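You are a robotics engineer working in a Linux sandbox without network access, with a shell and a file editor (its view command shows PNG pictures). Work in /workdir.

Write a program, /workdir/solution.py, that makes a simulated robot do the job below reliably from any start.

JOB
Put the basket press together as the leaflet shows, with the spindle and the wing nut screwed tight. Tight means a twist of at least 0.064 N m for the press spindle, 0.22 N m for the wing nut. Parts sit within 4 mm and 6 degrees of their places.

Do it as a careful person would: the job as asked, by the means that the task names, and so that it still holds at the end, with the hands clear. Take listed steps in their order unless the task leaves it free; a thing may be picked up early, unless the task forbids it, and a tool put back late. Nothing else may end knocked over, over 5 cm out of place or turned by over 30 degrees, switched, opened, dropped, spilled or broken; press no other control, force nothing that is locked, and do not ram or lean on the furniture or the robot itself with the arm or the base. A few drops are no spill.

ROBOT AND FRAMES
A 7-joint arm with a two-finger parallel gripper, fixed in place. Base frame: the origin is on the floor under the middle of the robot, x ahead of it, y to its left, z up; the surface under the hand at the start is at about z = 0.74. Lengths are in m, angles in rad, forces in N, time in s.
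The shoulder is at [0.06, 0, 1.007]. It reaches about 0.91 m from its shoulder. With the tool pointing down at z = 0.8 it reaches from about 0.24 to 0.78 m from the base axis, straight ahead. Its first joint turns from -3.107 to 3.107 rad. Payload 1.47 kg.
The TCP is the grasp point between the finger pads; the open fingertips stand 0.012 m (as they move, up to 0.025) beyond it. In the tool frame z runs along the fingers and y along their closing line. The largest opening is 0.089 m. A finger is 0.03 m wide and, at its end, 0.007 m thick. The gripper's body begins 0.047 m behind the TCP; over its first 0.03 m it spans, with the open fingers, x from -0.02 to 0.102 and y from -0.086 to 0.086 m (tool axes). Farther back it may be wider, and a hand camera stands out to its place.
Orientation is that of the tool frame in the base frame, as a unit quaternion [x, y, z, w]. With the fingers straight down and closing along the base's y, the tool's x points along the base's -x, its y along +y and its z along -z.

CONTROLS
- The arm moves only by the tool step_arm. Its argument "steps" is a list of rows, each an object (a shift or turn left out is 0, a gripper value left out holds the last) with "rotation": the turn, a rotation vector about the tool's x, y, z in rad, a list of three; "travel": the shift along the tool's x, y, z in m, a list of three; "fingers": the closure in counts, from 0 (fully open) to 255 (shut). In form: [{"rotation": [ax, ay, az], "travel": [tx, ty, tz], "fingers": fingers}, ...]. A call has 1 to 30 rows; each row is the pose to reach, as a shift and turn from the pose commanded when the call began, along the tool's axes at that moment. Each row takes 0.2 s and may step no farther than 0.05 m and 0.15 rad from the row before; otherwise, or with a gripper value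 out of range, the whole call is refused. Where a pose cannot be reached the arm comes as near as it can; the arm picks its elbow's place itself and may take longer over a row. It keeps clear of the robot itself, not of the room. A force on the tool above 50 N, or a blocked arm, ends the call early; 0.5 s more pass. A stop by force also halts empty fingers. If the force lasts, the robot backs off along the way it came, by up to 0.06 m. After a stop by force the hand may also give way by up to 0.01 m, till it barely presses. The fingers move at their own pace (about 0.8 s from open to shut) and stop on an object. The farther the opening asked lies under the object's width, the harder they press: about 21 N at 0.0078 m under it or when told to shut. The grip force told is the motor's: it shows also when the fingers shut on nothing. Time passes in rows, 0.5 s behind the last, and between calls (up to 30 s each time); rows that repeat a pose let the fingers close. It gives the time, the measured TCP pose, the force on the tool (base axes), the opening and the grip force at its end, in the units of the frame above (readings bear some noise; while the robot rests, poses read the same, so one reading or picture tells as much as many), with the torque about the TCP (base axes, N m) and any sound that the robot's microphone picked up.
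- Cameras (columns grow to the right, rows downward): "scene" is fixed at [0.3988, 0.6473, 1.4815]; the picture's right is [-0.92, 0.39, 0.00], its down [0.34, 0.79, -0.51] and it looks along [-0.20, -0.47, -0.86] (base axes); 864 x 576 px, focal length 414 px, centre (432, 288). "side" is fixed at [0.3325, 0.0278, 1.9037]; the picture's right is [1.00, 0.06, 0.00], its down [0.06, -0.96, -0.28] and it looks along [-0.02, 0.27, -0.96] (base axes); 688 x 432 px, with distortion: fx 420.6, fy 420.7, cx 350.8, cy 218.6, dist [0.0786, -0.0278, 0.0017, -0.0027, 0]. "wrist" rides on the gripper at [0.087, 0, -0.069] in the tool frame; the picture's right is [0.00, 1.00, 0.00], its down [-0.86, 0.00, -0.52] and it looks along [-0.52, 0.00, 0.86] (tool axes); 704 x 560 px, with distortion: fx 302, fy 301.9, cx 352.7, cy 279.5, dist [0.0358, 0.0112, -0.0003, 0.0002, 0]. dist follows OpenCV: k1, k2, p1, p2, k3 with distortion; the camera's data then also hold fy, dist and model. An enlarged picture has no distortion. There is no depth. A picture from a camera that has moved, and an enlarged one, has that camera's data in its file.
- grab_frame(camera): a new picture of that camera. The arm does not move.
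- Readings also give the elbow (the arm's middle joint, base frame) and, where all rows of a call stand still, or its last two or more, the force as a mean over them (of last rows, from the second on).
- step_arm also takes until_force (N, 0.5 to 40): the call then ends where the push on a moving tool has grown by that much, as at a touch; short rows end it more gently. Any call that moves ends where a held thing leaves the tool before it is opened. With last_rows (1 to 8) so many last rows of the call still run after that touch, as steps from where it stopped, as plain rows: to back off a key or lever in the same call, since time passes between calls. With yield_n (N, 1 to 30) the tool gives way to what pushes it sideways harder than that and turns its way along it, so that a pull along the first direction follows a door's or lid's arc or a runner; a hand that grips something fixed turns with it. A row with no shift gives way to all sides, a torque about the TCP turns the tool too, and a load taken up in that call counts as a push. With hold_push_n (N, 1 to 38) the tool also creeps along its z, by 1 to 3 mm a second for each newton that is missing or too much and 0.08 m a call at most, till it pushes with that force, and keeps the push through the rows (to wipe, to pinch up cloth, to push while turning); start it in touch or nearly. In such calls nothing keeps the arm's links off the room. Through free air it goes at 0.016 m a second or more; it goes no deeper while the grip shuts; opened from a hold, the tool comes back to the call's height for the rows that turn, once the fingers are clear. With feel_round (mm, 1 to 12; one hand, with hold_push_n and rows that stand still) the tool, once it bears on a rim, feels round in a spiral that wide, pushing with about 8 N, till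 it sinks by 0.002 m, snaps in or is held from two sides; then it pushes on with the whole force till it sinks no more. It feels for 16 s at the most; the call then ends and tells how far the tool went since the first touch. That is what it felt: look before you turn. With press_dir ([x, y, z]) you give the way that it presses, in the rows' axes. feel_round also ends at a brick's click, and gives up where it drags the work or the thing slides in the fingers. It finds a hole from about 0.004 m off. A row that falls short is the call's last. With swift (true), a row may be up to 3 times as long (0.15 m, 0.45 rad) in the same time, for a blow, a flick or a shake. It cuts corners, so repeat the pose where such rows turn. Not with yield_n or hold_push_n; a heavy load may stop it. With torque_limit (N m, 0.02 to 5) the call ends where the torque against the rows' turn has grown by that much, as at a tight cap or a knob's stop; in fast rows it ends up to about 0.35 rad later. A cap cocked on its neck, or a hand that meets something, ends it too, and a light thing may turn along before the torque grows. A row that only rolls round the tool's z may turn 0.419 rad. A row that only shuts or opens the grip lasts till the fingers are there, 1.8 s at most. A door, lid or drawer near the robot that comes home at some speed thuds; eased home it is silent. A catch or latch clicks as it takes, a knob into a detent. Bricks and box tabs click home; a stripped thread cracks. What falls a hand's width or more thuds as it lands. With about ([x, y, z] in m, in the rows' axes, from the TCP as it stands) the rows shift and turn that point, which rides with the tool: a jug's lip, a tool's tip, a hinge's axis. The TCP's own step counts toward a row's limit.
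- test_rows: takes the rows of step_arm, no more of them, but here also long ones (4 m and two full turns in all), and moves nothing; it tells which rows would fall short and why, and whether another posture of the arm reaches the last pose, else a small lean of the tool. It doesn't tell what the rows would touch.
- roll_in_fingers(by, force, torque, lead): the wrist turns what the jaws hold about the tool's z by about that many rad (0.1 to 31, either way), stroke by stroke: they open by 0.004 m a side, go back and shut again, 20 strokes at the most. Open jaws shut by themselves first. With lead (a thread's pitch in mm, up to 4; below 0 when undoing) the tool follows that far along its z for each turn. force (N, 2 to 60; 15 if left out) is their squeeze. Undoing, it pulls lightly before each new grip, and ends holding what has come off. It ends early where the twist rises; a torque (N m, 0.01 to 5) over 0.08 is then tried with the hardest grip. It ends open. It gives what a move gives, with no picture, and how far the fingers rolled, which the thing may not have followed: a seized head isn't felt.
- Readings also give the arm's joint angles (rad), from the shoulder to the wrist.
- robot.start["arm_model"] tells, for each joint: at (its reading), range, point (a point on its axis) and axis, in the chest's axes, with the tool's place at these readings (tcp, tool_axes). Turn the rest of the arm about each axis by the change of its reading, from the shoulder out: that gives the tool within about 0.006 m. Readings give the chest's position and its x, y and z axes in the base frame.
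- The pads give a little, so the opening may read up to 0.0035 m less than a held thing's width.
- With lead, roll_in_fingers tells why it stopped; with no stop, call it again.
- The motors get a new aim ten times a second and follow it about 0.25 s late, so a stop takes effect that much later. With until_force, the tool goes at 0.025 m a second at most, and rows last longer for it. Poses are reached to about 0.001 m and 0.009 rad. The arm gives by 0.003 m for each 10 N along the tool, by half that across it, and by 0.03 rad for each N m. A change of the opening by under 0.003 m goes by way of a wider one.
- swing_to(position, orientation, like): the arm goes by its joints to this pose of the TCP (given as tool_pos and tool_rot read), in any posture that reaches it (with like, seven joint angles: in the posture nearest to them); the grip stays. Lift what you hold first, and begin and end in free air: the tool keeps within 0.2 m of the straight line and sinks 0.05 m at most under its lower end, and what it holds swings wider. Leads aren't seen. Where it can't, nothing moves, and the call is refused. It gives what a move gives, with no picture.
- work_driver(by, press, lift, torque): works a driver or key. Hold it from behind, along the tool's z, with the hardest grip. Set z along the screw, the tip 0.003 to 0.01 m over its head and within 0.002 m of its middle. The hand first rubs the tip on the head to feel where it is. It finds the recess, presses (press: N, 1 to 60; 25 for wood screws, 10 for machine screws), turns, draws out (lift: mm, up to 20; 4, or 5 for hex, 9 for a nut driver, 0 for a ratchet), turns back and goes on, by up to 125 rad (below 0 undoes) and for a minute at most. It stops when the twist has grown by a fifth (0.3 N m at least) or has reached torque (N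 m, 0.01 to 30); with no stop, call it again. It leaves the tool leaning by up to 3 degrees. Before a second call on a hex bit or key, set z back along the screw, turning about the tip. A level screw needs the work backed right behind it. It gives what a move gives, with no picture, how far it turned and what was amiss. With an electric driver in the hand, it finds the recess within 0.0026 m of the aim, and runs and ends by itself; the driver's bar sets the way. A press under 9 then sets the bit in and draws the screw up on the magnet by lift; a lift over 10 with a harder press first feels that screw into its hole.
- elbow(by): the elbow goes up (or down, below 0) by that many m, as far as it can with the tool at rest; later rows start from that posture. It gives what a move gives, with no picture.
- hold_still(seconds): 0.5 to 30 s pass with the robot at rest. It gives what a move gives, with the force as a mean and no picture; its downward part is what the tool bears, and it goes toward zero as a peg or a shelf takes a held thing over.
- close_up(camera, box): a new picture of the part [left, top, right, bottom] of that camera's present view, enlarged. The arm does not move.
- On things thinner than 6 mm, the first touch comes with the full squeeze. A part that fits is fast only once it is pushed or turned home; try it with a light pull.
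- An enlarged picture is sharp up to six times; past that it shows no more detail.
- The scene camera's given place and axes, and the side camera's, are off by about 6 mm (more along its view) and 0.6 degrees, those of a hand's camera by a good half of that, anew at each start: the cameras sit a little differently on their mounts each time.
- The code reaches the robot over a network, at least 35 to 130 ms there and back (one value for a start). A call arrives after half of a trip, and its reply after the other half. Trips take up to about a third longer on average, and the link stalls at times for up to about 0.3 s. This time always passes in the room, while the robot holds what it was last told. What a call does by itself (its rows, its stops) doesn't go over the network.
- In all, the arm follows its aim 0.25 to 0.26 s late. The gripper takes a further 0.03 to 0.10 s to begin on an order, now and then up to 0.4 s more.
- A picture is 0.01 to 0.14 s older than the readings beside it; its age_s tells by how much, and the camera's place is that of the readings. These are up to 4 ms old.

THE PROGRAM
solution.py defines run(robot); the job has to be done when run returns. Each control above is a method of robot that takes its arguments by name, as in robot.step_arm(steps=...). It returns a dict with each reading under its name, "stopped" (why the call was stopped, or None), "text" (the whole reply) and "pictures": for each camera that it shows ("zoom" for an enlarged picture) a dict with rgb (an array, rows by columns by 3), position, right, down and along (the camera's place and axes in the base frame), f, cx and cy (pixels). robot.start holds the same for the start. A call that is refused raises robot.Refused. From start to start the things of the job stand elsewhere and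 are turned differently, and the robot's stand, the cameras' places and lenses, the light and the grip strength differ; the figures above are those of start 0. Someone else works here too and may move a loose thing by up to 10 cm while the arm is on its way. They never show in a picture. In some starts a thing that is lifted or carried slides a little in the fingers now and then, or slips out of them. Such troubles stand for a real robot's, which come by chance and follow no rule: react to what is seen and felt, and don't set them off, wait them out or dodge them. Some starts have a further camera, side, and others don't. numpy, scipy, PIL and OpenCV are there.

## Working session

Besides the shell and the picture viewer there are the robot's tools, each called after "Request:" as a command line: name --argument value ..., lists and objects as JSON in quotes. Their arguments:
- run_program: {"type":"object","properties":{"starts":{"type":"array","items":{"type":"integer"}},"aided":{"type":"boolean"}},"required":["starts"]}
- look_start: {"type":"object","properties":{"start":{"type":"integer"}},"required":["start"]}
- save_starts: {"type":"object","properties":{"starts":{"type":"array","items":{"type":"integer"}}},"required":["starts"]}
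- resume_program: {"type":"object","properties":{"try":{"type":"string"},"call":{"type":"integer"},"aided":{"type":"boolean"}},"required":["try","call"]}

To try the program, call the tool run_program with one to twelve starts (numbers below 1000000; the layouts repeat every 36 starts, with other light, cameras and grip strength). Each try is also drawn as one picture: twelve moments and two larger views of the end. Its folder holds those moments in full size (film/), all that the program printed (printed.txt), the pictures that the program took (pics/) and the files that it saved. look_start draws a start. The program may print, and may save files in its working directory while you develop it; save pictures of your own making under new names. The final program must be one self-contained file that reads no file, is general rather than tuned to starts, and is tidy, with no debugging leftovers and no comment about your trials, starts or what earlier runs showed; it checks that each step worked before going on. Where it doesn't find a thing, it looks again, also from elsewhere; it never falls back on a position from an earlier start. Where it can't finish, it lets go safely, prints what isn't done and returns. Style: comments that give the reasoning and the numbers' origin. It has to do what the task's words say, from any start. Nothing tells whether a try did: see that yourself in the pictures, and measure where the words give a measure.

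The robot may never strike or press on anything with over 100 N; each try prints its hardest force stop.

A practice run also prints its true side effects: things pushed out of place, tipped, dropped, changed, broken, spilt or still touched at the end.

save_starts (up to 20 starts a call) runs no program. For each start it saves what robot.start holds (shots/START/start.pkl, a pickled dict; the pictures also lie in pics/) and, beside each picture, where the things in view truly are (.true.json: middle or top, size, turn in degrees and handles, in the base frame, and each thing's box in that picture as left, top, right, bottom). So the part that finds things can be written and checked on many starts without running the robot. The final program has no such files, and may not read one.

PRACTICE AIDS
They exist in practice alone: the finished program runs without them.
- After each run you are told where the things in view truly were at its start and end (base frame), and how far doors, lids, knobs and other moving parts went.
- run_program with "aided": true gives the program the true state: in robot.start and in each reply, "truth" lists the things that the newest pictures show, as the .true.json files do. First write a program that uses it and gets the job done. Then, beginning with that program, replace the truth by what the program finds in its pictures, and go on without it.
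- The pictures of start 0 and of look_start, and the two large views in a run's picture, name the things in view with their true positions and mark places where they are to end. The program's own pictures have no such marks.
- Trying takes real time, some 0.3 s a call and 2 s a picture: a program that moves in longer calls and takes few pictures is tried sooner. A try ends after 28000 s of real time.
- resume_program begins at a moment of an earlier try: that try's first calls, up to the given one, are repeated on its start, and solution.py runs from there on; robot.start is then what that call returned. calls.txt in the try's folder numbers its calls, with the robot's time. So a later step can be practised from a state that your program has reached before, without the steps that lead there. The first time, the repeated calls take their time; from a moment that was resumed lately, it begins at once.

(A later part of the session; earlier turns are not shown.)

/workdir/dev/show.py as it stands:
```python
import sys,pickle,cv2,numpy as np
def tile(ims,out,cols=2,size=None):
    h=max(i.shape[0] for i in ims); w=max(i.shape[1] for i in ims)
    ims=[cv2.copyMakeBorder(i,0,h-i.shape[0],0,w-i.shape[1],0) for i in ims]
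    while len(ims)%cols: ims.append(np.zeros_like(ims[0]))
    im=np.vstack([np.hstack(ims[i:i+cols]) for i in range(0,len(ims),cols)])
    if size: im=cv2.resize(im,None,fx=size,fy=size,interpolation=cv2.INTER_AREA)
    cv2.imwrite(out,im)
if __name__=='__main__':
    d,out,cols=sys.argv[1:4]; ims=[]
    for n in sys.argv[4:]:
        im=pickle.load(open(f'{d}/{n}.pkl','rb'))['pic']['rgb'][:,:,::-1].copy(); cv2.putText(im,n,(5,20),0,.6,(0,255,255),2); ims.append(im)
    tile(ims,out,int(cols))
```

```bash
cd /workdir; ls dev dev/src; cat dev/src/10_geometry.py dev/src/20_parts.py
```

```text
dev:
a.jpg
b.jpg
base0.py
c.jpg
cal23.pkl
d.jpg
d1.py
e.jpg
e1.py
e2.py
e3.py
e4.py
e5.py
fit0.py
h.py
io0.py
kin0.py
last.sh
leaf.png
lib.py
m_pan.py
m_rest.py
m_scene0.jpg
m_scene1.jpg
m_scene2.jpg
m_scene3.jpg
m_side0.jpg
m_side1.jpg
m_side2.jpg
m_side3.jpg
m_st.py
mont.py
pics.py
show.py
src
t1.py
top23.jpg
top29.jpg
truth.py

dev/src:
10_geometry.py
20_parts.py
30_vision.py
import itertools

import cv2
import numpy as np
from scipy.ndimage import gaussian_filter1d
from scipy.spatial.transform import Rotation

PI = np.pi
UP = np.array([0.0, 0.0, 1.0])


# ---------------------------------------------------------------------------
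# Poses (4 x 4 matrices) and solids
# ---------------------------------------------------------------------------

def turn(axis, angle):
    """Rotation matrix about the x (0), y (1) or z (2) axis."""
    return Rotation.from_rotvec(np.eye(3)[axis] * angle).as_matrix()


def pose(p=(0, 0, 0), R=np.eye(3)):
    T = np.eye(4)
    T[:3, :3], T[:3, 3] = R, p
    return T


def upright(p, yaw=0.0):
    return pose(p, turn(2, yaw))


def spin(angle):
    return upright((0, 0, 0), angle)


def shifted(T, by):
    return pose(T[:3, 3] + by, T[:3, :3])


def inverse(T):
    return pose(-T[:3, :3].T @ T[:3, 3], T[:3, :3].T)


def apply(T, points):
    return np.asarray(points) @ T[:3, :3].T + T[:3, 3]


def rotvec(R):
    return Rotation.from_matrix(R[:3, :3]).as_rotvec()


def yaw_of(T):
    return np.arctan2(T[1, 0] - T[0, 1], T[0, 0] + T[1, 1])


def lean_of(T):
    return np.arccos(np.clip(T[2, 2], -1, 1))


def wrap(angle, period=2 * PI):
    return (angle + period / 2) % period - period / 2


def level(angle):
    """Level unit vector with this heading."""
    return np.array([np.cos(angle), np.sin(angle), 0.0])


def length(v):
    return np.linalg.norm(v, axis=-1)


def apart(A, B):
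    """Level distance between two poses."""
    return length(A[:2, 3] - B[:2, 3])


def ramp(x, low, high):
    return np.clip((x - low) / (high - low), 0, 1)


class Solids:
    """A set of boxes and tubes, for clearances and for what hides what.

    Each has a pose, three half sizes and, for a tube, the radius of the middle of its wall
    (below 0 for a box); the first half size of a tube is half its wall.
    """

    def __init__(self, poses=(), halves=(), radii=()):
        self.poses = np.reshape(poses, (-1, 4, 4))
        self.halves = np.reshape(halves, (-1, 3))
        self.radii = np.reshape(radii, -1)

    def __add__(self, other):
        return Solids(np.concatenate([self.poses, other.poses]), np.concatenate([self.halves, other.halves]),
                      np.concatenate([self.radii, other.radii]))

    def at(self, T):
        return Solids(T @ self.poses, self.halves, self.radii)

    def near(self, points, within):
        """Those solids that may come within this distance of the points."""
        low, high = points.min(0), points.max(0)
        centres = self.poses[:, :3, 3]
        sizes = self.halves + np.maximum(self.radii, 0)[:, None] * [1, 1, 0]
        spans = np.einsum('nij,nj->ni', abs(self.poses[:, :3, :3]), sizes) + within
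        keep = ((centres + spans > low) & (centres - spans < high)).all(1)
        return Solids(self.poses[keep], self.halves[keep], self.radii[keep])

    def distance(self, points):
        """Distance of each point from the nearest solid, below 0 inside one."""
        if not len(self.radii):
            return np.ones(len(points))
        local = (points[None] - self.poses[:, None, :3, 3]) @ self.poses[:, :3, :3]
        out = abs(local) - self.halves[:, None]
        tubes = self.radii >= 0
        radial = np.hypot(local[tubes, :, 0], local[tubes, :, 1])
        out[tubes, :, 0] = abs(radial - self.radii[tubes, None]) - self.halves[tubes, :1]
        out[tubes, :, 1] = -1
        return (length(np.maximum(out, 0)) + np.minimum(out.max(-1), 0)).min(0)

    def hide(self, points, eye):
        """Which of the points can't be seen from eye: each ray is walked in steps that skip no solid."""
        solids = self.near(np.vstack([points, eye]), 0)
        spans = length(eye - points)
        rays = (eye - points) / spans[:, None]
        gone = np.full(len(points), 0.002)
        hidden = np.zeros(len(points), bool)
        for _ in range(40):
            live = ~hidden & (gone < spans)
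            if not live.any():
                break
            gap = solids.distance(points[live] + gone[live, None] * rays[live])
            hidden[live] = gap < -0.0002
            gone[live] += np.maximum(gap, 0.0015)
        return hidden

    def skin(self, pitch):
        """Points on the surfaces, about pitch apart."""
        def spread(half):
            return np.linspace(-half, half, int(np.ceil(2 * half / pitch)) + 1)

        points = []
        for T, half, radius in zip(self.poses, self.halves, self.radii):
            if radius < 0:
                grid = np.array(list(itertools.product(*map(spread, half))))
                points.append(apply(T, grid[(abs(grid) > half - 1e-9).any(1)]))
                continue
            for r, z in itertools.product(radius + spread(half[0]), spread(half[2])):
                if r >= 0 and (abs(r - radius) > half[0] - 1e-9 or abs(z) > half[2] - 1e-9):
                    angles = np.linspace(0, 2 * PI, int(2 * PI * r / pitch) + 4, endpoint=False)
                    points.append(apply(T, np.c_[r * np.cos(angles), r * np.sin(angles), z + 0 * angles]))
        return np.vstack(points)


def box(xs, ys, zs):
    """A box between these bounds; a single number stands for minus and plus that."""
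    bounds = np.array([(-b, b) if np.isscalar(b) else sorted(b) for b in (xs, ys, zs)])
    return Solids(pose(bounds.mean(1)), (bounds[:, 1] - bounds[:, 0]) / 2, -1)


def tube(radius, bottom, top, bore=None):
    inner = -radius if bore is None else bore
    wall = (radius - inner) / 2
    return Solids(pose((0, 0, (bottom + top) / 2)), (wall, wall, (top - bottom) / 2), radius - wall)


def joined(solids):
    return sum(solids, Solids())


# ---------------------------------------------------------------------------
# The kit. Sizes were measured in enlarged pictures; each part's origin is the middle of its
# underside, with z up as the leaflet shows it.
# ---------------------------------------------------------------------------

TABLE = 0.74                       # as the task gives it; the calibration corrects what is seen of it
FLOOR = 0.045                      # of the pan, above the table
SOCKET_RING, SOCKET_TOP = 0.062, 0.067
STAVE_SHOULDER, STAVE_TOP = 0.094, 0.110
RACK_FLOOR, RACK_TOP = 0.006, 0.028
RACK_HOLES = [(0.046 * (i - 2.5), y) for i in range(6) for y in (-0.032, 0.032)]
STAND_FLOOR, STAND_TOP = 0.004, 0.040
SPINDLE_LENGTH = 0.196
PITCH = 0.003                      # of the spindle's thread


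def circle(radius, z, ridge=False):
    """Samples of an edge: a row for each, with its place, its direction and whether it is a bright line."""
    angles = np.linspace(0, 2 * PI, int(np.clip(radius * 1500, 20, 100)), endpoint=False)
    c, s, one = np.cos(angles), np.sin(angles), np.ones_like(angles)
    return np.c_[radius * c, radius * s, z * one, -s, c, 0 * one, ridge * one]


def line(*corners, pitch=0.004, ridge=False):
    """Samples of the straight edges from corner to corner."""
    rows = []
    for a, b in zip(np.array(corners[:-1], float), np.array(corners[1:], float)):
        count = max(2, int(length(b - a) / pitch))
        for share in np.arange(1, count + 1) / (count + 1):
            rows.append(np.r_[a + share * (b - a), (b - a) / length(b - a), ridge])
    return np.array(rows)


def frame(x, y, z, **how):
    return line((-x, -y, z), (x, -y, z), (x, y, z), (-x, y, z), (-x, -y, z), **how)


def posts(x, y, bottom, top, **how):
    return np.vstack([line((i, j, bottom), (i, j, top), **how) for i in (-x, x) for j in (-y, y)])


def moved(edges, T):
    return np.c_[apply(T, edges[:, :3]), edges[:, 3:6] @ T[:3, :3].T, edges[:, 6]]


def both_ways(edges):
    return np.vstack([edges, moved(edges, spin(PI))])


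class Shape:
    """A part's solids and edges, and how to spot it: by its colour at the height of its main face.

    flanks are round walls (radius, bottom, top), whose outline depends on the view; period is the
    turn after which the part looks the same (0: it is round).
    """

    def __init__(self, solids, edges, colour, face, flanks=(), period=0.0):
        self.solids, self.edges = solids, np.vstack(edges)
        self.colour, self.face, self.flanks, self.period = colour, face, flanks, period
        self.skin = solids.skin(0.01)
        self.radius = length(self.skin[:, :2]).max()
        self.height = self.skin[:, 2].max()

    def edges_from(self, eye):
        edges = [self.edges]
        for radius, bottom, top in self.flanks:
            aside = np.arccos(min(1, radius / length(eye[:2])))
            for angle in np.arctan2(eye[1], eye[0]) + np.array([aside, -aside]):
                foot = radius * level(angle)
                edges.append(line(foot + bottom * UP, foot + top * UP))
        return np.vstack(edges)


def socket_pose(k):
    """Of a stave in socket k, in the pan's frame, whose x points along the spout."""
    return spin(k * PI / 6) @ upright((SOCKET_RING, 0, FLOOR), PI / 2)


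def ring_shape(radius, height, mouth, colour):
    return Shape(tube(radius, 0, height), [circle(radius, height), circle(radius, 0), circle(mouth, height)],
                 colour, height, [(radius, 0, height)])


PAN = Shape(
    tube(0.098, 0, FLOOR - 0.002) + tube(0.1, 0.04, 0.059, bore=0.0958) + box((0.1, 0.124), 0.012, (0, 0.056))
    + tube(0.0708, 0.04, SOCKET_TOP - 0.001, bore=0.0535),
    [circle(0.1, 0.059), circle(0.0958, 0.059), circle(0.0083, FLOOR - 0.001)]
    + [moved(frame(0.0132, 0.0082, SOCKET_TOP - FLOOR, pitch=0.006, ridge=True), socket_pose(k)) for k in range(12)],
    'red', 0.055, period=2 * PI)
DISC = Shape(
    tube(0.051, 0, 0.003) + tube(0.014, 0, 0.024),
    [circle(0.051, 0.003), circle(0.014, 0.024), circle(0.0088, 0.022)], 'bright', 0.003, [(0.014, 0.003, 0.024)])
FOLLOWER = Shape(
    tube(0.054, 0, 0.014) + tube(0.021, 0, 0.074),
    [circle(0.054, 0.014), circle(0.054, 0), circle(0.021, 0.074), circle(0.0088, 0.072)],
    'wood', 0.014, [(0.021, 0.014, 0.074)])
BLOCK = ring_shape(0.026, 0.022, 0.0095, 'brown')
WASHER = ring_shape(0.019, 0.012, 0.0092, 'yellow')
HOOP = Shape(
    tube(0.069, 0, 0.015, bore=0.066) + box((0.069, 0.098), 0.007, (0.002, 0.013))
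    + box((-0.098, -0.069), 0.007, (0.002, 0.013)),
    [circle(radius, z) for radius in (0.066, 0.069) for z in (0, 0.015)]
    + [both_ways(line((0.07, -0.007, z), (0.098, -0.007, z), (0.098, 0.007, z), (0.07, 0.007, z), pitch=0.003))
       for z in (0.002, 0.013)],
    'dark', 0.008, period=PI)
WING = [(0.015, 0.024), (0.032, 0.04), (0.044, 0.04), (0.044, 0.028)]       # a wing's back, from the hub outward
NUT = Shape(
    tube(0.015, 0, 0.026) + box(0.03, 0.004, (0.008, 0.024)) + box((0.032, 0.044), 0.004, (0.026, 0.04))
    + box((-0.044, -0.032), 0.004, (0.026, 0.04)),
    [circle(0.015, 0.026), circle(0.0084, 0.026), circle(0.015, 0)]
    + [both_ways(line(*[(x, y, z) for x, z in WING], pitch=0.003)) for y in (-0.004, 0.004)]
    + [both_ways(line((0.044, -0.004, 0.04), (0.044, 0.004, 0.04), pitch=0.002))],
    'red', 0.028, [(0.015, 0, 0.026)], period=PI)
STAVE = Shape(
    box(0.011, 0.006, (0, STAVE_SHOULDER)) + box(0.011, 0.003, (0, 0.104)) + box(0.009, 0.001, (0, STAVE_TOP)),
    [posts(0.011, 0.006, 0, STAVE_SHOULDER), frame(0.011, 0.006, 0, pitch=0.002),
     frame(0.011, 0.006, STAVE_SHOULDER, pitch=0.003), posts(0.011, 0.003, STAVE_SHOULDER, 0.104, pitch=0.003),
     frame(0.009, 0.001, STAVE_TOP, pitch=0.003)],
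    'brown', STAVE_SHOULDER, period=PI)
RACK = Shape(
    box(0.143, 0.055, (0, RACK_TOP)),
    [frame(0.143, 0.055, z, pitch=0.008) for z in (0, RACK_TOP)], 'wood', RACK_TOP, period=PI)
STAND = Shape(
    box(0.04, 0.04, (0, STAND_TOP)),
    [frame(0.04, 0.04, 0), frame(0.04, 0.04, STAND_TOP), posts(0.04, 0.04, 0, STAND_TOP)],
    'wood', STAND_TOP, period=PI / 2)
SPINDLE = Shape(
    tube(0.008, 0.006, SPINDLE_LENGTH - 0.006) + tube(0.005, 0, SPINDLE_LENGTH),
    [circle(0.005, SPINDLE_LENGTH), circle(0.005, 0)], 'bright', SPINDLE_LENGTH,
    [(0.008, 0.006, SPINDLE_LENGTH - 0.006)])


# ---------------------------------------------------------------------------
# The hand and the arm
# ---------------------------------------------------------------------------

SHOULDER = np.array([0.06, 0.0, 1.007])
OPEN = 0.089
FLIP = np.diag([1.0, -1.0, -1.0])
# The wrist camera in the tool frame, as the task gives it: its axes are right, down and along.
MOUNT = pose((0.0867, 0, -0.0693), np.array([[0, 1, 0], [-0.8556, 0, -0.5176], [-0.5176, 0, 0.8556]]).T)
# From arm_model: the wrist's centre lies so far behind the TCP and so far aside; the two links' lengths.
WRIST_BACK, WRIST_ASIDE, UPPER_ARM, FOREARM = 0.247, 0.076, 0.298, 0.351


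def fingertip(width):
    """How far the fingertips stand beyond the TCP: they ride on links of 55 mm (12 mm open, 25 mm shut)."""
    return np.sqrt(0.055 ** 2 - (0.0355 - (OPEN - width) / 2) ** 2) - 0.030


def finger_solids(width):
    """Pad, back of the finger and linkage on both sides, in the tool frame."""
    tip, solids = fingertip(width), Solids()
    for side in (-1, 1):
        for half, thick, front, back in ((0.015, 0.007, 0, 0.02), (0.015, 0.013, 0.02, 0.038),
                                         (0.018, 0.034, 0.038, 0.07)):
            solids += box(half, (side * width / 2, side * (width / 2 + thick)), (tip - front, tip - back))
    return solids


PALM = box((-0.02, 0.04), 0.06, (-0.047, -0.09))
# The palm, the camera with its bracket, the gripper's body with the housing on its back, and the wrist.
HAND_SKIN = (PALM + box((0.04, 0.108), 0.05, (-0.047, -0.105)) + box((-0.065, 0.045), 0.055, (-0.09, -0.15))
             + tube(0.05, -0.29, -0.15)).skin(0.014)


def hand_pose(p, yaw, tilt=0.0):
    """Fingers down, the camera on the side that yaw points to; a tilt swings the fingertips that way."""
    return pose(p, turn(2, yaw) @ FLIP @ turn(1, tilt))


def polar(p):
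    """Distance and heading of a point from the arm's first axis."""
    return length(p[:2] - SHOULDER[:2]), np.arctan2(p[1] - SHOULDER[1], p[0] - SHOULDER[0])


def cartesian(distance, heading, z):
    return SHOULDER * [1, 1, 0] + distance * level(heading) + z * UP


def wrist_of(T):
    behind = T[:3, 3] - WRIST_BACK * T[:3, 2]
    out = behind - SHOULDER
    out -= (out @ T[:3, 2]) * T[:3, 2]
    return behind - WRIST_ASIDE * out / length(out)


def slack(T):
    """How much farther the arm could stretch at this pose."""
    return UPPER_ARM + FOREARM - length(wrist_of(T) - SHOULDER)


def forearm_line(T):
    """Points along the forearm, with the elbow up."""
    wrist = wrist_of(T)
    span = min(length(wrist - SHOULDER), UPPER_ARM + FOREARM - 1e-6)
    along = (wrist - SHOULDER) / length(wrist - SHOULDER)
    across = UP - along[2] * along
    ahead = (span ** 2 + UPPER_ARM ** 2 - FOREARM ** 2) / (2 * span)
    elbow = SHOULDER + ahead * along + np.sqrt(max(0, UPPER_ARM ** 2 - ahead ** 2)) * across / length(across)
    return np.linspace(wrist, elbow, 12)


def to_joint_like(T):
    """A pose as distance, heading, height, roll of the wrist and lean: straight lines in these suit the arm."""
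    distance, heading = polar(T[:3, 3])
    yaw = yaw_of(T[:3, :3] @ FLIP)
    return np.r_[distance, heading, T[2, 3], wrap(yaw - heading), rotvec(turn(2, -yaw) @ T[:3, :3] @ FLIP)]


def from_joint_like(c):
    return pose(cartesian(*c[:3]), turn(2, c[1] + c[3]) @ Rotation.from_rotvec(c[4:]).as_matrix() @ FLIP)
```

```bash
cd /workdir; cat dev/src/30_vision.py; cat dev/lib.py dev/io0.py dev/truth.py dev/t1.py
```

```text
# ---------------------------------------------------------------------------
# Seeing: colours say roughly where a part is, its edges say exactly
# ---------------------------------------------------------------------------

class View:
    """A picture of the wrist camera. error (shift, turn) is how the camera really sits on its mount."""

    def __init__(self, picture, width, error):
        axes = np.array([picture['right'], picture['down'], picture['along']]).T
        self.told = pose(picture['position'], Rotation.from_matrix(axes).as_matrix())
        self.tool = self.told @ inverse(MOUNT)
        self.f = picture['f']
        self.centre = np.array([picture['cx'], picture['cy']]) - 0.5
        self.size = np.array(picture['rgb'].shape[1::-1])
        self.hand = (finger_solids(width) + PALM).at(self.tool)
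        # Logarithms make the light's strength and cast mere offsets; the 10 calms the grain in dark places.
        red, green, blue = np.log(cv2.GaussianBlur(picture['rgb'].astype('f4'), (0, 0), 0.8) + 10).transpose(2, 0, 1)
        self.image = np.dstack([(red + green + blue) / 3, red - green, green - blue])
        self.slopes, self.colours = {}, None
        self.correct(error)

    def correct(self, error):
        self.camera = self.told @ pose(error[:3], Rotation.from_rotvec(error[3:]).as_matrix())
        self.eye = self.camera[:3, 3]

    def pixels(self, points):
        local = (points - self.eye) @ self.camera[:3, :3]
        return local[..., :2] / np.maximum(local[..., 2:], 1e-3) * self.f + self.centre

    def shows(self, pixels):
        return ((pixels > 3) & (pixels < self.size - 4)).all(-1)

    def scale(self, point):
        """Pixels to the metre at this point."""
        return self.f / max(0.03, (point - self.eye) @ self.camera[:3, 2])

    def normals(self, edges):
        along = self.pixels(edges[..., :3] + 1e-4 * edges[..., 3:6]) - self.pixels(edges[..., :3])
        return along[..., ::-1] * [-1, 1] / (length(along)[..., None] + 1e-12)

    def slope(self, octave):
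        """The structure tensor (xx, xy, yy) of the picture, blurred by 2 ** octave pixels."""
        if octave not in self.slopes:
            image = cv2.GaussianBlur(self.image, (0, 0), 2.0 ** octave)
            down, right = np.gradient(image * 2.0 ** octave, axis=(0, 1))
            self.slopes[octave] = np.dstack([(right * right).sum(2), (right * down).sum(2), (down * down).sum(2)])
        return self.slopes[octave]

    def mask(self, solids):
        """The pixels that these solids cover."""
        mask = np.zeros(self.size[::-1], 'u1')
        for one in zip(solids.poses, solids.halves, solids.radii):
            outline = np.clip(self.pixels(Solids(*one).skin(0.03)), -1e4, 1e4).astype('i4')
            cv2.fillConvexPoly(mask, cv2.convexHull(outline), 1)
        return mask > 0


def sample(image, pixels):
    """The image at these pixels (an array with one or two leading axes), 0 outside."""
    grid = np.atleast_3d(pixels.astype('f4').T).T if pixels.ndim < 3 else pixels.astype('f4')
    values = cv2.remap(image, np.ascontiguousarray(grid), None, cv2.INTER_LINEAR)
    return values.reshape(pixels.shape[:-1] + image.shape[2:])


def seen_edges(shape, T, view, others):
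    """The part's edges (in its own frame) that the view shows when it stands at T."""
    edges = shape.edges_from(apply(inverse(T), view.eye))
    edges = edges[view.shows(view.pixels(apply(T, edges[:, :3])))]
    if not len(edges):
        return edges
    return edges[~(shape.solids.at(T) + others + view.hand).hide(apply(T, edges[:, :3]), view.eye)]


def find_edges(view, edges, within):
    """For each edge sample, the offset (pixels, along its normal) and strength of the picture's edge there."""
    pixels, normals = view.pixels(edges[:, :3]), view.normals(edges)
    steps = np.arange(-within - 3, within + 3.01, 0.5)
    across = pixels[:, None] + steps[:, None] * normals[:, None]
    along = normals[:, None, ::-1] * [-1, 1]
    profile = sum(sample(view.image, across + k * along) for k in (-1.5, 0, 1.5)) / 3
    strength = length(np.gradient(profile, 0.5, axis=1) * [1, 1.5, 1.5])
    light = profile[..., 0]
    ridge = gaussian_filter1d(light, 1.5, axis=1) - gaussian_filter1d(light, 4, axis=1)
    strength = np.where(edges[:, 6:] > 0, np.maximum(ridge, 0), strength)
    left, middle, right = strength[:, :-2], strength[:, 1:-1], strength[:, 2:]
    steps = steps[1:-1]
    peaks = (middle >= left) & (middle >= right) & (abs(steps) <= within)
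    best = (np.sqrt(middle) * peaks * np.exp(-0.5 * (steps / within) ** 2)).argmax(1)[:, None]
    a, b, c, peak = (np.take_along_axis(x, best, 1)[:, 0] for x in (left, middle, right, peaks))
    offset = steps[best[:, 0]] + 0.5 * np.clip(0.5 * (a - c) / (a - 2 * b + c - 1e-9), -1, 1)
    return pixels + offset[:, None] * normals, normals, b * peak * view.shows(pixels)


def nudged(T, step, axes):
    """T shifted and turned about its own origin by step (six numbers, along these axes)."""
    return pose(T[:3, 3] + axes @ step[:3], Rotation.from_rotvec(axes @ step[3:6]).as_matrix() @ T[:3, :3])


def search(shape, T, views, others, ranges, axes=np.eye(3), step=0.002):
    """Try all poses on a grid within ranges (six numbers) of T; the one whose edges lie best on the pictures'."""
    levers = np.array([1, 1, 1, shape.height, shape.height, shape.radius])
    grids = [np.linspace(-r, r, 2 * int(np.ceil(r * lever / step)) + 1) for r, lever in zip(ranges, levers)]
    shifts = np.array(list(itertools.product(*grids[:3]))) @ axes.T
    best, best_score = T, -np.inf
    seen = [(view, seen_edges(shape, T, view, others)) for view in views]
    for turns in itertools.product(*grids[3:]):
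        turned, score = nudged(T, np.r_[0, 0, 0, turns], axes), np.zeros(len(shifts))
        for view, edges in seen:
            edges = moved(edges[edges[:, 6] == 0], turned)
            if not len(edges):
                continue
            octave = int(np.clip(np.round(np.log2(0.7 * step * view.scale(T[:3, 3]))), 0, 3))
            xx, xy, yy = sample(view.slope(octave), view.pixels(edges[None, :, :3] + shifts[:, None])).transpose(2, 0, 1)
            x, y = view.normals(edges).T
            across = x * x * xx + 2 * x * y * xy + y * y * yy
            # Saturating, so that a faint edge counts nearly as a strong one; slope along the edge speaks against it.
            score += ((2 * across - xx - yy) / (xx + yy + 0.03 ** 2)).sum(1)
        if score.max() > best_score:
            best, best_score = shifted(turned, shifts[score.argmax()]), score.max()
    return best


FAINT = 0.012      # the weakest edge that counts, in log brightness a pixel: some three times the grain


def refine(shape, T, views, others, free, axes=np.eye(3), within=0.003, error=None):
    """Fit the part's edges to the pictures. free says how far each of the pose's six numbers may well be off.

    Returns the pose and the share of the visible edges that were found where they should be. With error
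    (changed in place), the camera's seat on its mount is fitted too.
    """
    spreads = np.r_[free, [0.005] * 3 + [0.01] * 3] if error is not None else np.array(free, float)
    used = np.flatnonzero(spreads)
    total = np.zeros(len(spreads))

    def misses(step, found):
        if error is not None:
            for view in views:
                view.correct(error + step[6:])
        moved_to = nudged(T, step, axes)
        return np.concatenate([((view.pixels(apply(moved_to, edges[:, :3])) - pixels) * normals).sum(1)
                               for (view, edges), (pixels, normals, _) in zip(seen, found)])

    for share in (1, 0.7, 0.5, 0.35, 0.25, 0.2, 0.2):
        if share in (1, 0.5):
            seen = [(view, seen_edges(shape, T, view, others)) for view in views]
            seen = [(view, edges) for view, edges in seen if len(edges)]
        if not seen:
            return T, 0.0
        widths = [max(1.5, share * within * view.scale(T[:3, 3])) for view, _ in seen]
        found = [find_edges(view, moved(edges, T), width) for (view, edges), width in zip(seen, widths)]
        strong = np.concatenate([strength > FAINT for _, _, strength in found])
        width = np.concatenate([np.full(len(edges), w) for (_, edges), w in zip(seen, widths)])
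        miss = misses(0 * total, found)
        slopes = np.array([(misses(1e-6 * np.eye(len(total))[i], found) - miss) / 1e-6 for i in used]).T
        prior = np.diag(4 / spreads[used] ** 2)      # neighbouring samples err alike, so each counts for less
        step = np.zeros(len(total))
        for _ in range(5):
            weights = strong / (1 + ((miss + slopes @ step[used]) / (0.35 * width)) ** 2)
            step[used] = -np.linalg.solve(slopes.T @ (slopes * weights[:, None]) + prior,
                                          slopes.T @ (weights * miss) + prior @ total[used])
        miss = misses(step, found)
        T, total = nudged(T, step, axes), total + step
        if error is not None:
            error += step[6:]
    return T, (strong & (abs(miss) < 0.7 * width)).sum() / max(len(miss), 25)


def colours_of(view, table):
    """How much each pixel looks like each of the kit's colours, from its tint against the table's.

    In log(R/G), log(G/B) from the table's: red paint (0.5 and up, 0.1), brass (0.2, 0.5 and up), oak
    (0.35, 0.4), pale wood (0.19, 0.2), floor and leaflet (0.12, 0.12 at most), steel (0, 0).
    """
    if view.colours is None:
        light, a, b = (view.image - np.r_[0, table].astype('f4')).transpose(2, 0, 1)
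        hand = cv2.dilate(view.mask(view.hand).astype('u1'), np.ones((9, 9))) > 0
        tint = np.maximum(abs(a), abs(b))
        grey = ((tint < 0.04) & ~hand).astype('f4')
        grey *= abs(light - np.median(light[grey > 0] if grey.any() else light)) < 0.3
        span = (view.size // 8 | 1).tolist()
        lighter = light - cv2.blur(light * grey, span) / (cv2.blur(grey, span) + 1e-6)
        red, yellow = ramp(a - b, 0.18, 0.3), ramp(b - a, 0.14, 0.26)
        warm = np.minimum(a, b) * (1 - red) * (1 - yellow)
        view.colours = dict(
            seen=~hand, red=red, yellow=yellow, wood=ramp(warm, 0.115, 0.15), brown=ramp(warm, 0.21, 0.27),
            bright=ramp(lighter, 0.06, 0.16) * ramp(-tint, -0.13, -0.09),
            dark=ramp(-lighter, 0.1, 0.4) * ramp(-tint, -0.13, -0.09),
            bare=ramp(-tint, -0.06, -0.04) * (abs(lighter) < 0.25))
        view.colours = {name: (values * ~hand).astype('f4') for name, values in view.colours.items()}
    return view.colours


CELL = 0.003       # of the maps of the table
MAP_X, MAP_Y = np.arange(-0.3, 1.15, CELL), np.arange(-1.0, 1.1, CELL)     # all that the arm could reach in front


def map_of(views, table, colour, z, hiding=None):
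    """The mean of a colour over the views, on the level plane at z, and how many views show each cell."""
    points = np.dstack(np.meshgrid(MAP_X, MAP_Y, [z], indexing='ij')).reshape(len(MAP_X), len(MAP_Y), 3)
    total, count = 0, 0
    for view in views:
        colours = colours_of(view, table)
        seen = colours['seen'] if hiding is None else colours['seen'] * ~view.mask(hiding)
        values = sample(np.dstack([colours[colour] * seen, seen]), view.pixels(points))
        total, count = total + values[..., 0], count + values[..., 1]
    return total / np.maximum(count, 0.5), count


def candidates(shape, views, table, count=4):
    """Poses at which the part's colour fills its outline and stops there: (score, pose), the best first."""
    colour, _ = map_of(views, table, shape.colour, TABLE + shape.face)
    steps = np.arange(-int(shape.radius / CELL) - 8, int(shape.radius / CELL) + 9) * CELL
    cells = np.array(list(itertools.product(steps, steps, [0])))
    flat = Solids(shape.solids.poses, shape.solids.halves + UP, shape.solids.radii)
    yaws = np.arange(0, shape.period, max(0.1, 0.008 / shape.radius)) if 0 < shape.period <= PI else [0.0]
    scores = []
    for yaw in yaws:
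        gap = flat.at(spin(yaw)).distance(cells).reshape(len(steps), -1)
        inside, around = gap < 0.001, (gap > 0.007) & (gap < 0.02)
        scores.append(cv2.filter2D(colour, -1, inside / inside.sum() - around / around.sum()))
    score, turned = np.max(scores, 0), np.argmax(scores, 0)
    found = []
    while len(found) < count and score.max() > 0.2:
        i, j = np.unravel_index(score.argmax(), score.shape)
        found.append((score[i, j], upright((MAP_X[i], MAP_Y[j], TABLE), yaws[turned[i, j]])))
        score[np.hypot(MAP_X[:, None] - MAP_X[i], MAP_Y - MAP_Y[j]) < min(shape.radius + 0.01, 0.07)] = 0
    return found
import glob
for _f in sorted(glob.glob('/workdir/dev/src/*.py')): exec(compile(open(_f).read(),_f,'exec'))
from io0 import pics
from truth import truth
from show import tile
import pickle,time
np.set_printoptions(precision=4,suppress=True,linewidth=200)
def overlay(pic,view,items,scale=1.5,others=None,hand=False):
    im=cv2.resize(pic['rgb'][:,:,::-1],None,fx=scale,fy=scale,interpolation=cv2.INTER_CUBIC)
    if hand:
        c,_=cv2.findContours(cv2.resize(view.mask(view.hand).astype('u1'),im.shape[1::-1]),cv2.RETR_LIST,cv2.CHAIN_APPROX_NONE); cv2.drawContours(im,c,-1,(255,255,0),1)
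    for sh,T in items:
        e=seen_edges(sh,T,view,Solids() if others is None else others)
        if len(e):
            for u in (view.pixels(apply(T,e[:,:3]))+.5)*scale-.5: cv2.circle(im,tuple((u*16).round().astype(int)),18,(0,255,0),-1,16,4)
    return im
def pk(d,n): return pickle.load(open(f'/workdir/runs/{d}/{n}.pkl','rb'))
import glob,json,cv2,numpy as np
def pics(run):
    fs=sorted(glob.glob(f'/workdir/runs/{run}/pics/*_zoom.png'),key=lambda f:int(f.split('/')[-1].split('_')[0])); o=[]
    for f in fs:
        j=json.load(open(f[:-3]+'json')); j={k:np.array(v) if isinstance(v,list) else v for k,v in j.items()}; j['rgb']=cv2.imread(f)[:,:,::-1].copy(); j['n']=int(f.split('/')[-1].split('_')[0]); o.append(j)
    return o
import pickle,json,numpy as np,glob
def truth(s):
    T={}
    for f in glob.glob(f'/workdir/shots/{s%36}/pics/*.true.json'):
        j=json.load(open(f))
        for t in (j if isinstance(j,list) else j['things']):
            T.setdefault(t['name'].split()[-1],set()).add(tuple(t['centre'][:2])+(t['yaw'],))
    T={k:np.array(sorted(v)) for k,v in T.items()}
    a=np.radians(T['pan'][0,2]-90); T['pan'][0,:2]-=.008*np.array([np.cos(a),np.sin(a)]); T['pan'][0,2]-=90
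    return T
if __name__=='__main__':
  for s in range(36):
    o=''
    for n,v in sorted(truth(s).items()):
        d=v[:,:2]-[.06,0]; r=np.hypot(*d.T); h=np.degrees(np.arctan2(d[:,1],d[:,0]))
        o+=f" {n[:4]} {r.min():.2f}"+(f"-{r.max():.2f}" if len(v)>1 else '')+f"@{h.min():.0f}"+(f"..{h.max():.0f}" if len(v)>1 else '')
    print(s,o)
from lib import *
err=np.array([.64,-1.07,5,-2.55,-11.06,9.35])/1000
ims=[]
for name,sh,xy,yaw,z in [('nut',NUT,(.5086,-.1332),.08,0),('disc',DISC,(.656,-.352),0,0),('follower',FOLLOWER,(.667,-.198),0,0),('washer',WASHER,(.4194,-.1453),0,0),('block',BLOCK,(.5624,-.2228),0,0),('hoop',HOOP,(.763,.297),np.radians(76),0)]:
    P=[pickle.load(open(f,'rb')) for f in sorted(glob.glob(f'/workdir/runs/005_start23/{name}[0-9].pkl'))]
    V=[View(p['pic'],p['w'],err) for p in P]; t=time.time()
    T=upright((*xy,TABLE+z),yaw); T=search(sh,T,V,Solids(),[.004,.004,0,0,0,.1*(sh.period>0)])
    T,q=refine(sh,T,V,Solids(),[.005,.005,.003,0,0,.1*(sh.period>0)]); print(name,T[:3,3],yaw_of(T),q,time.time()-t,[round(refine(sh,T,[v],Solids(),[.005,.005,0,0,0,0])[1],2) for v in V],[1000*(refine(sh,T,[v],Solids(),[.005,.005,0,0,0,0])[0]-T)[:2,3].round(4) for v in V])
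    for p,v in list(zip(P,V))[::1 if name=='nut' else -9]: ims.append(overlay(p['pic'],v,[(sh,T)],1))
tile(ims,'a.jpg',3,.9)
```

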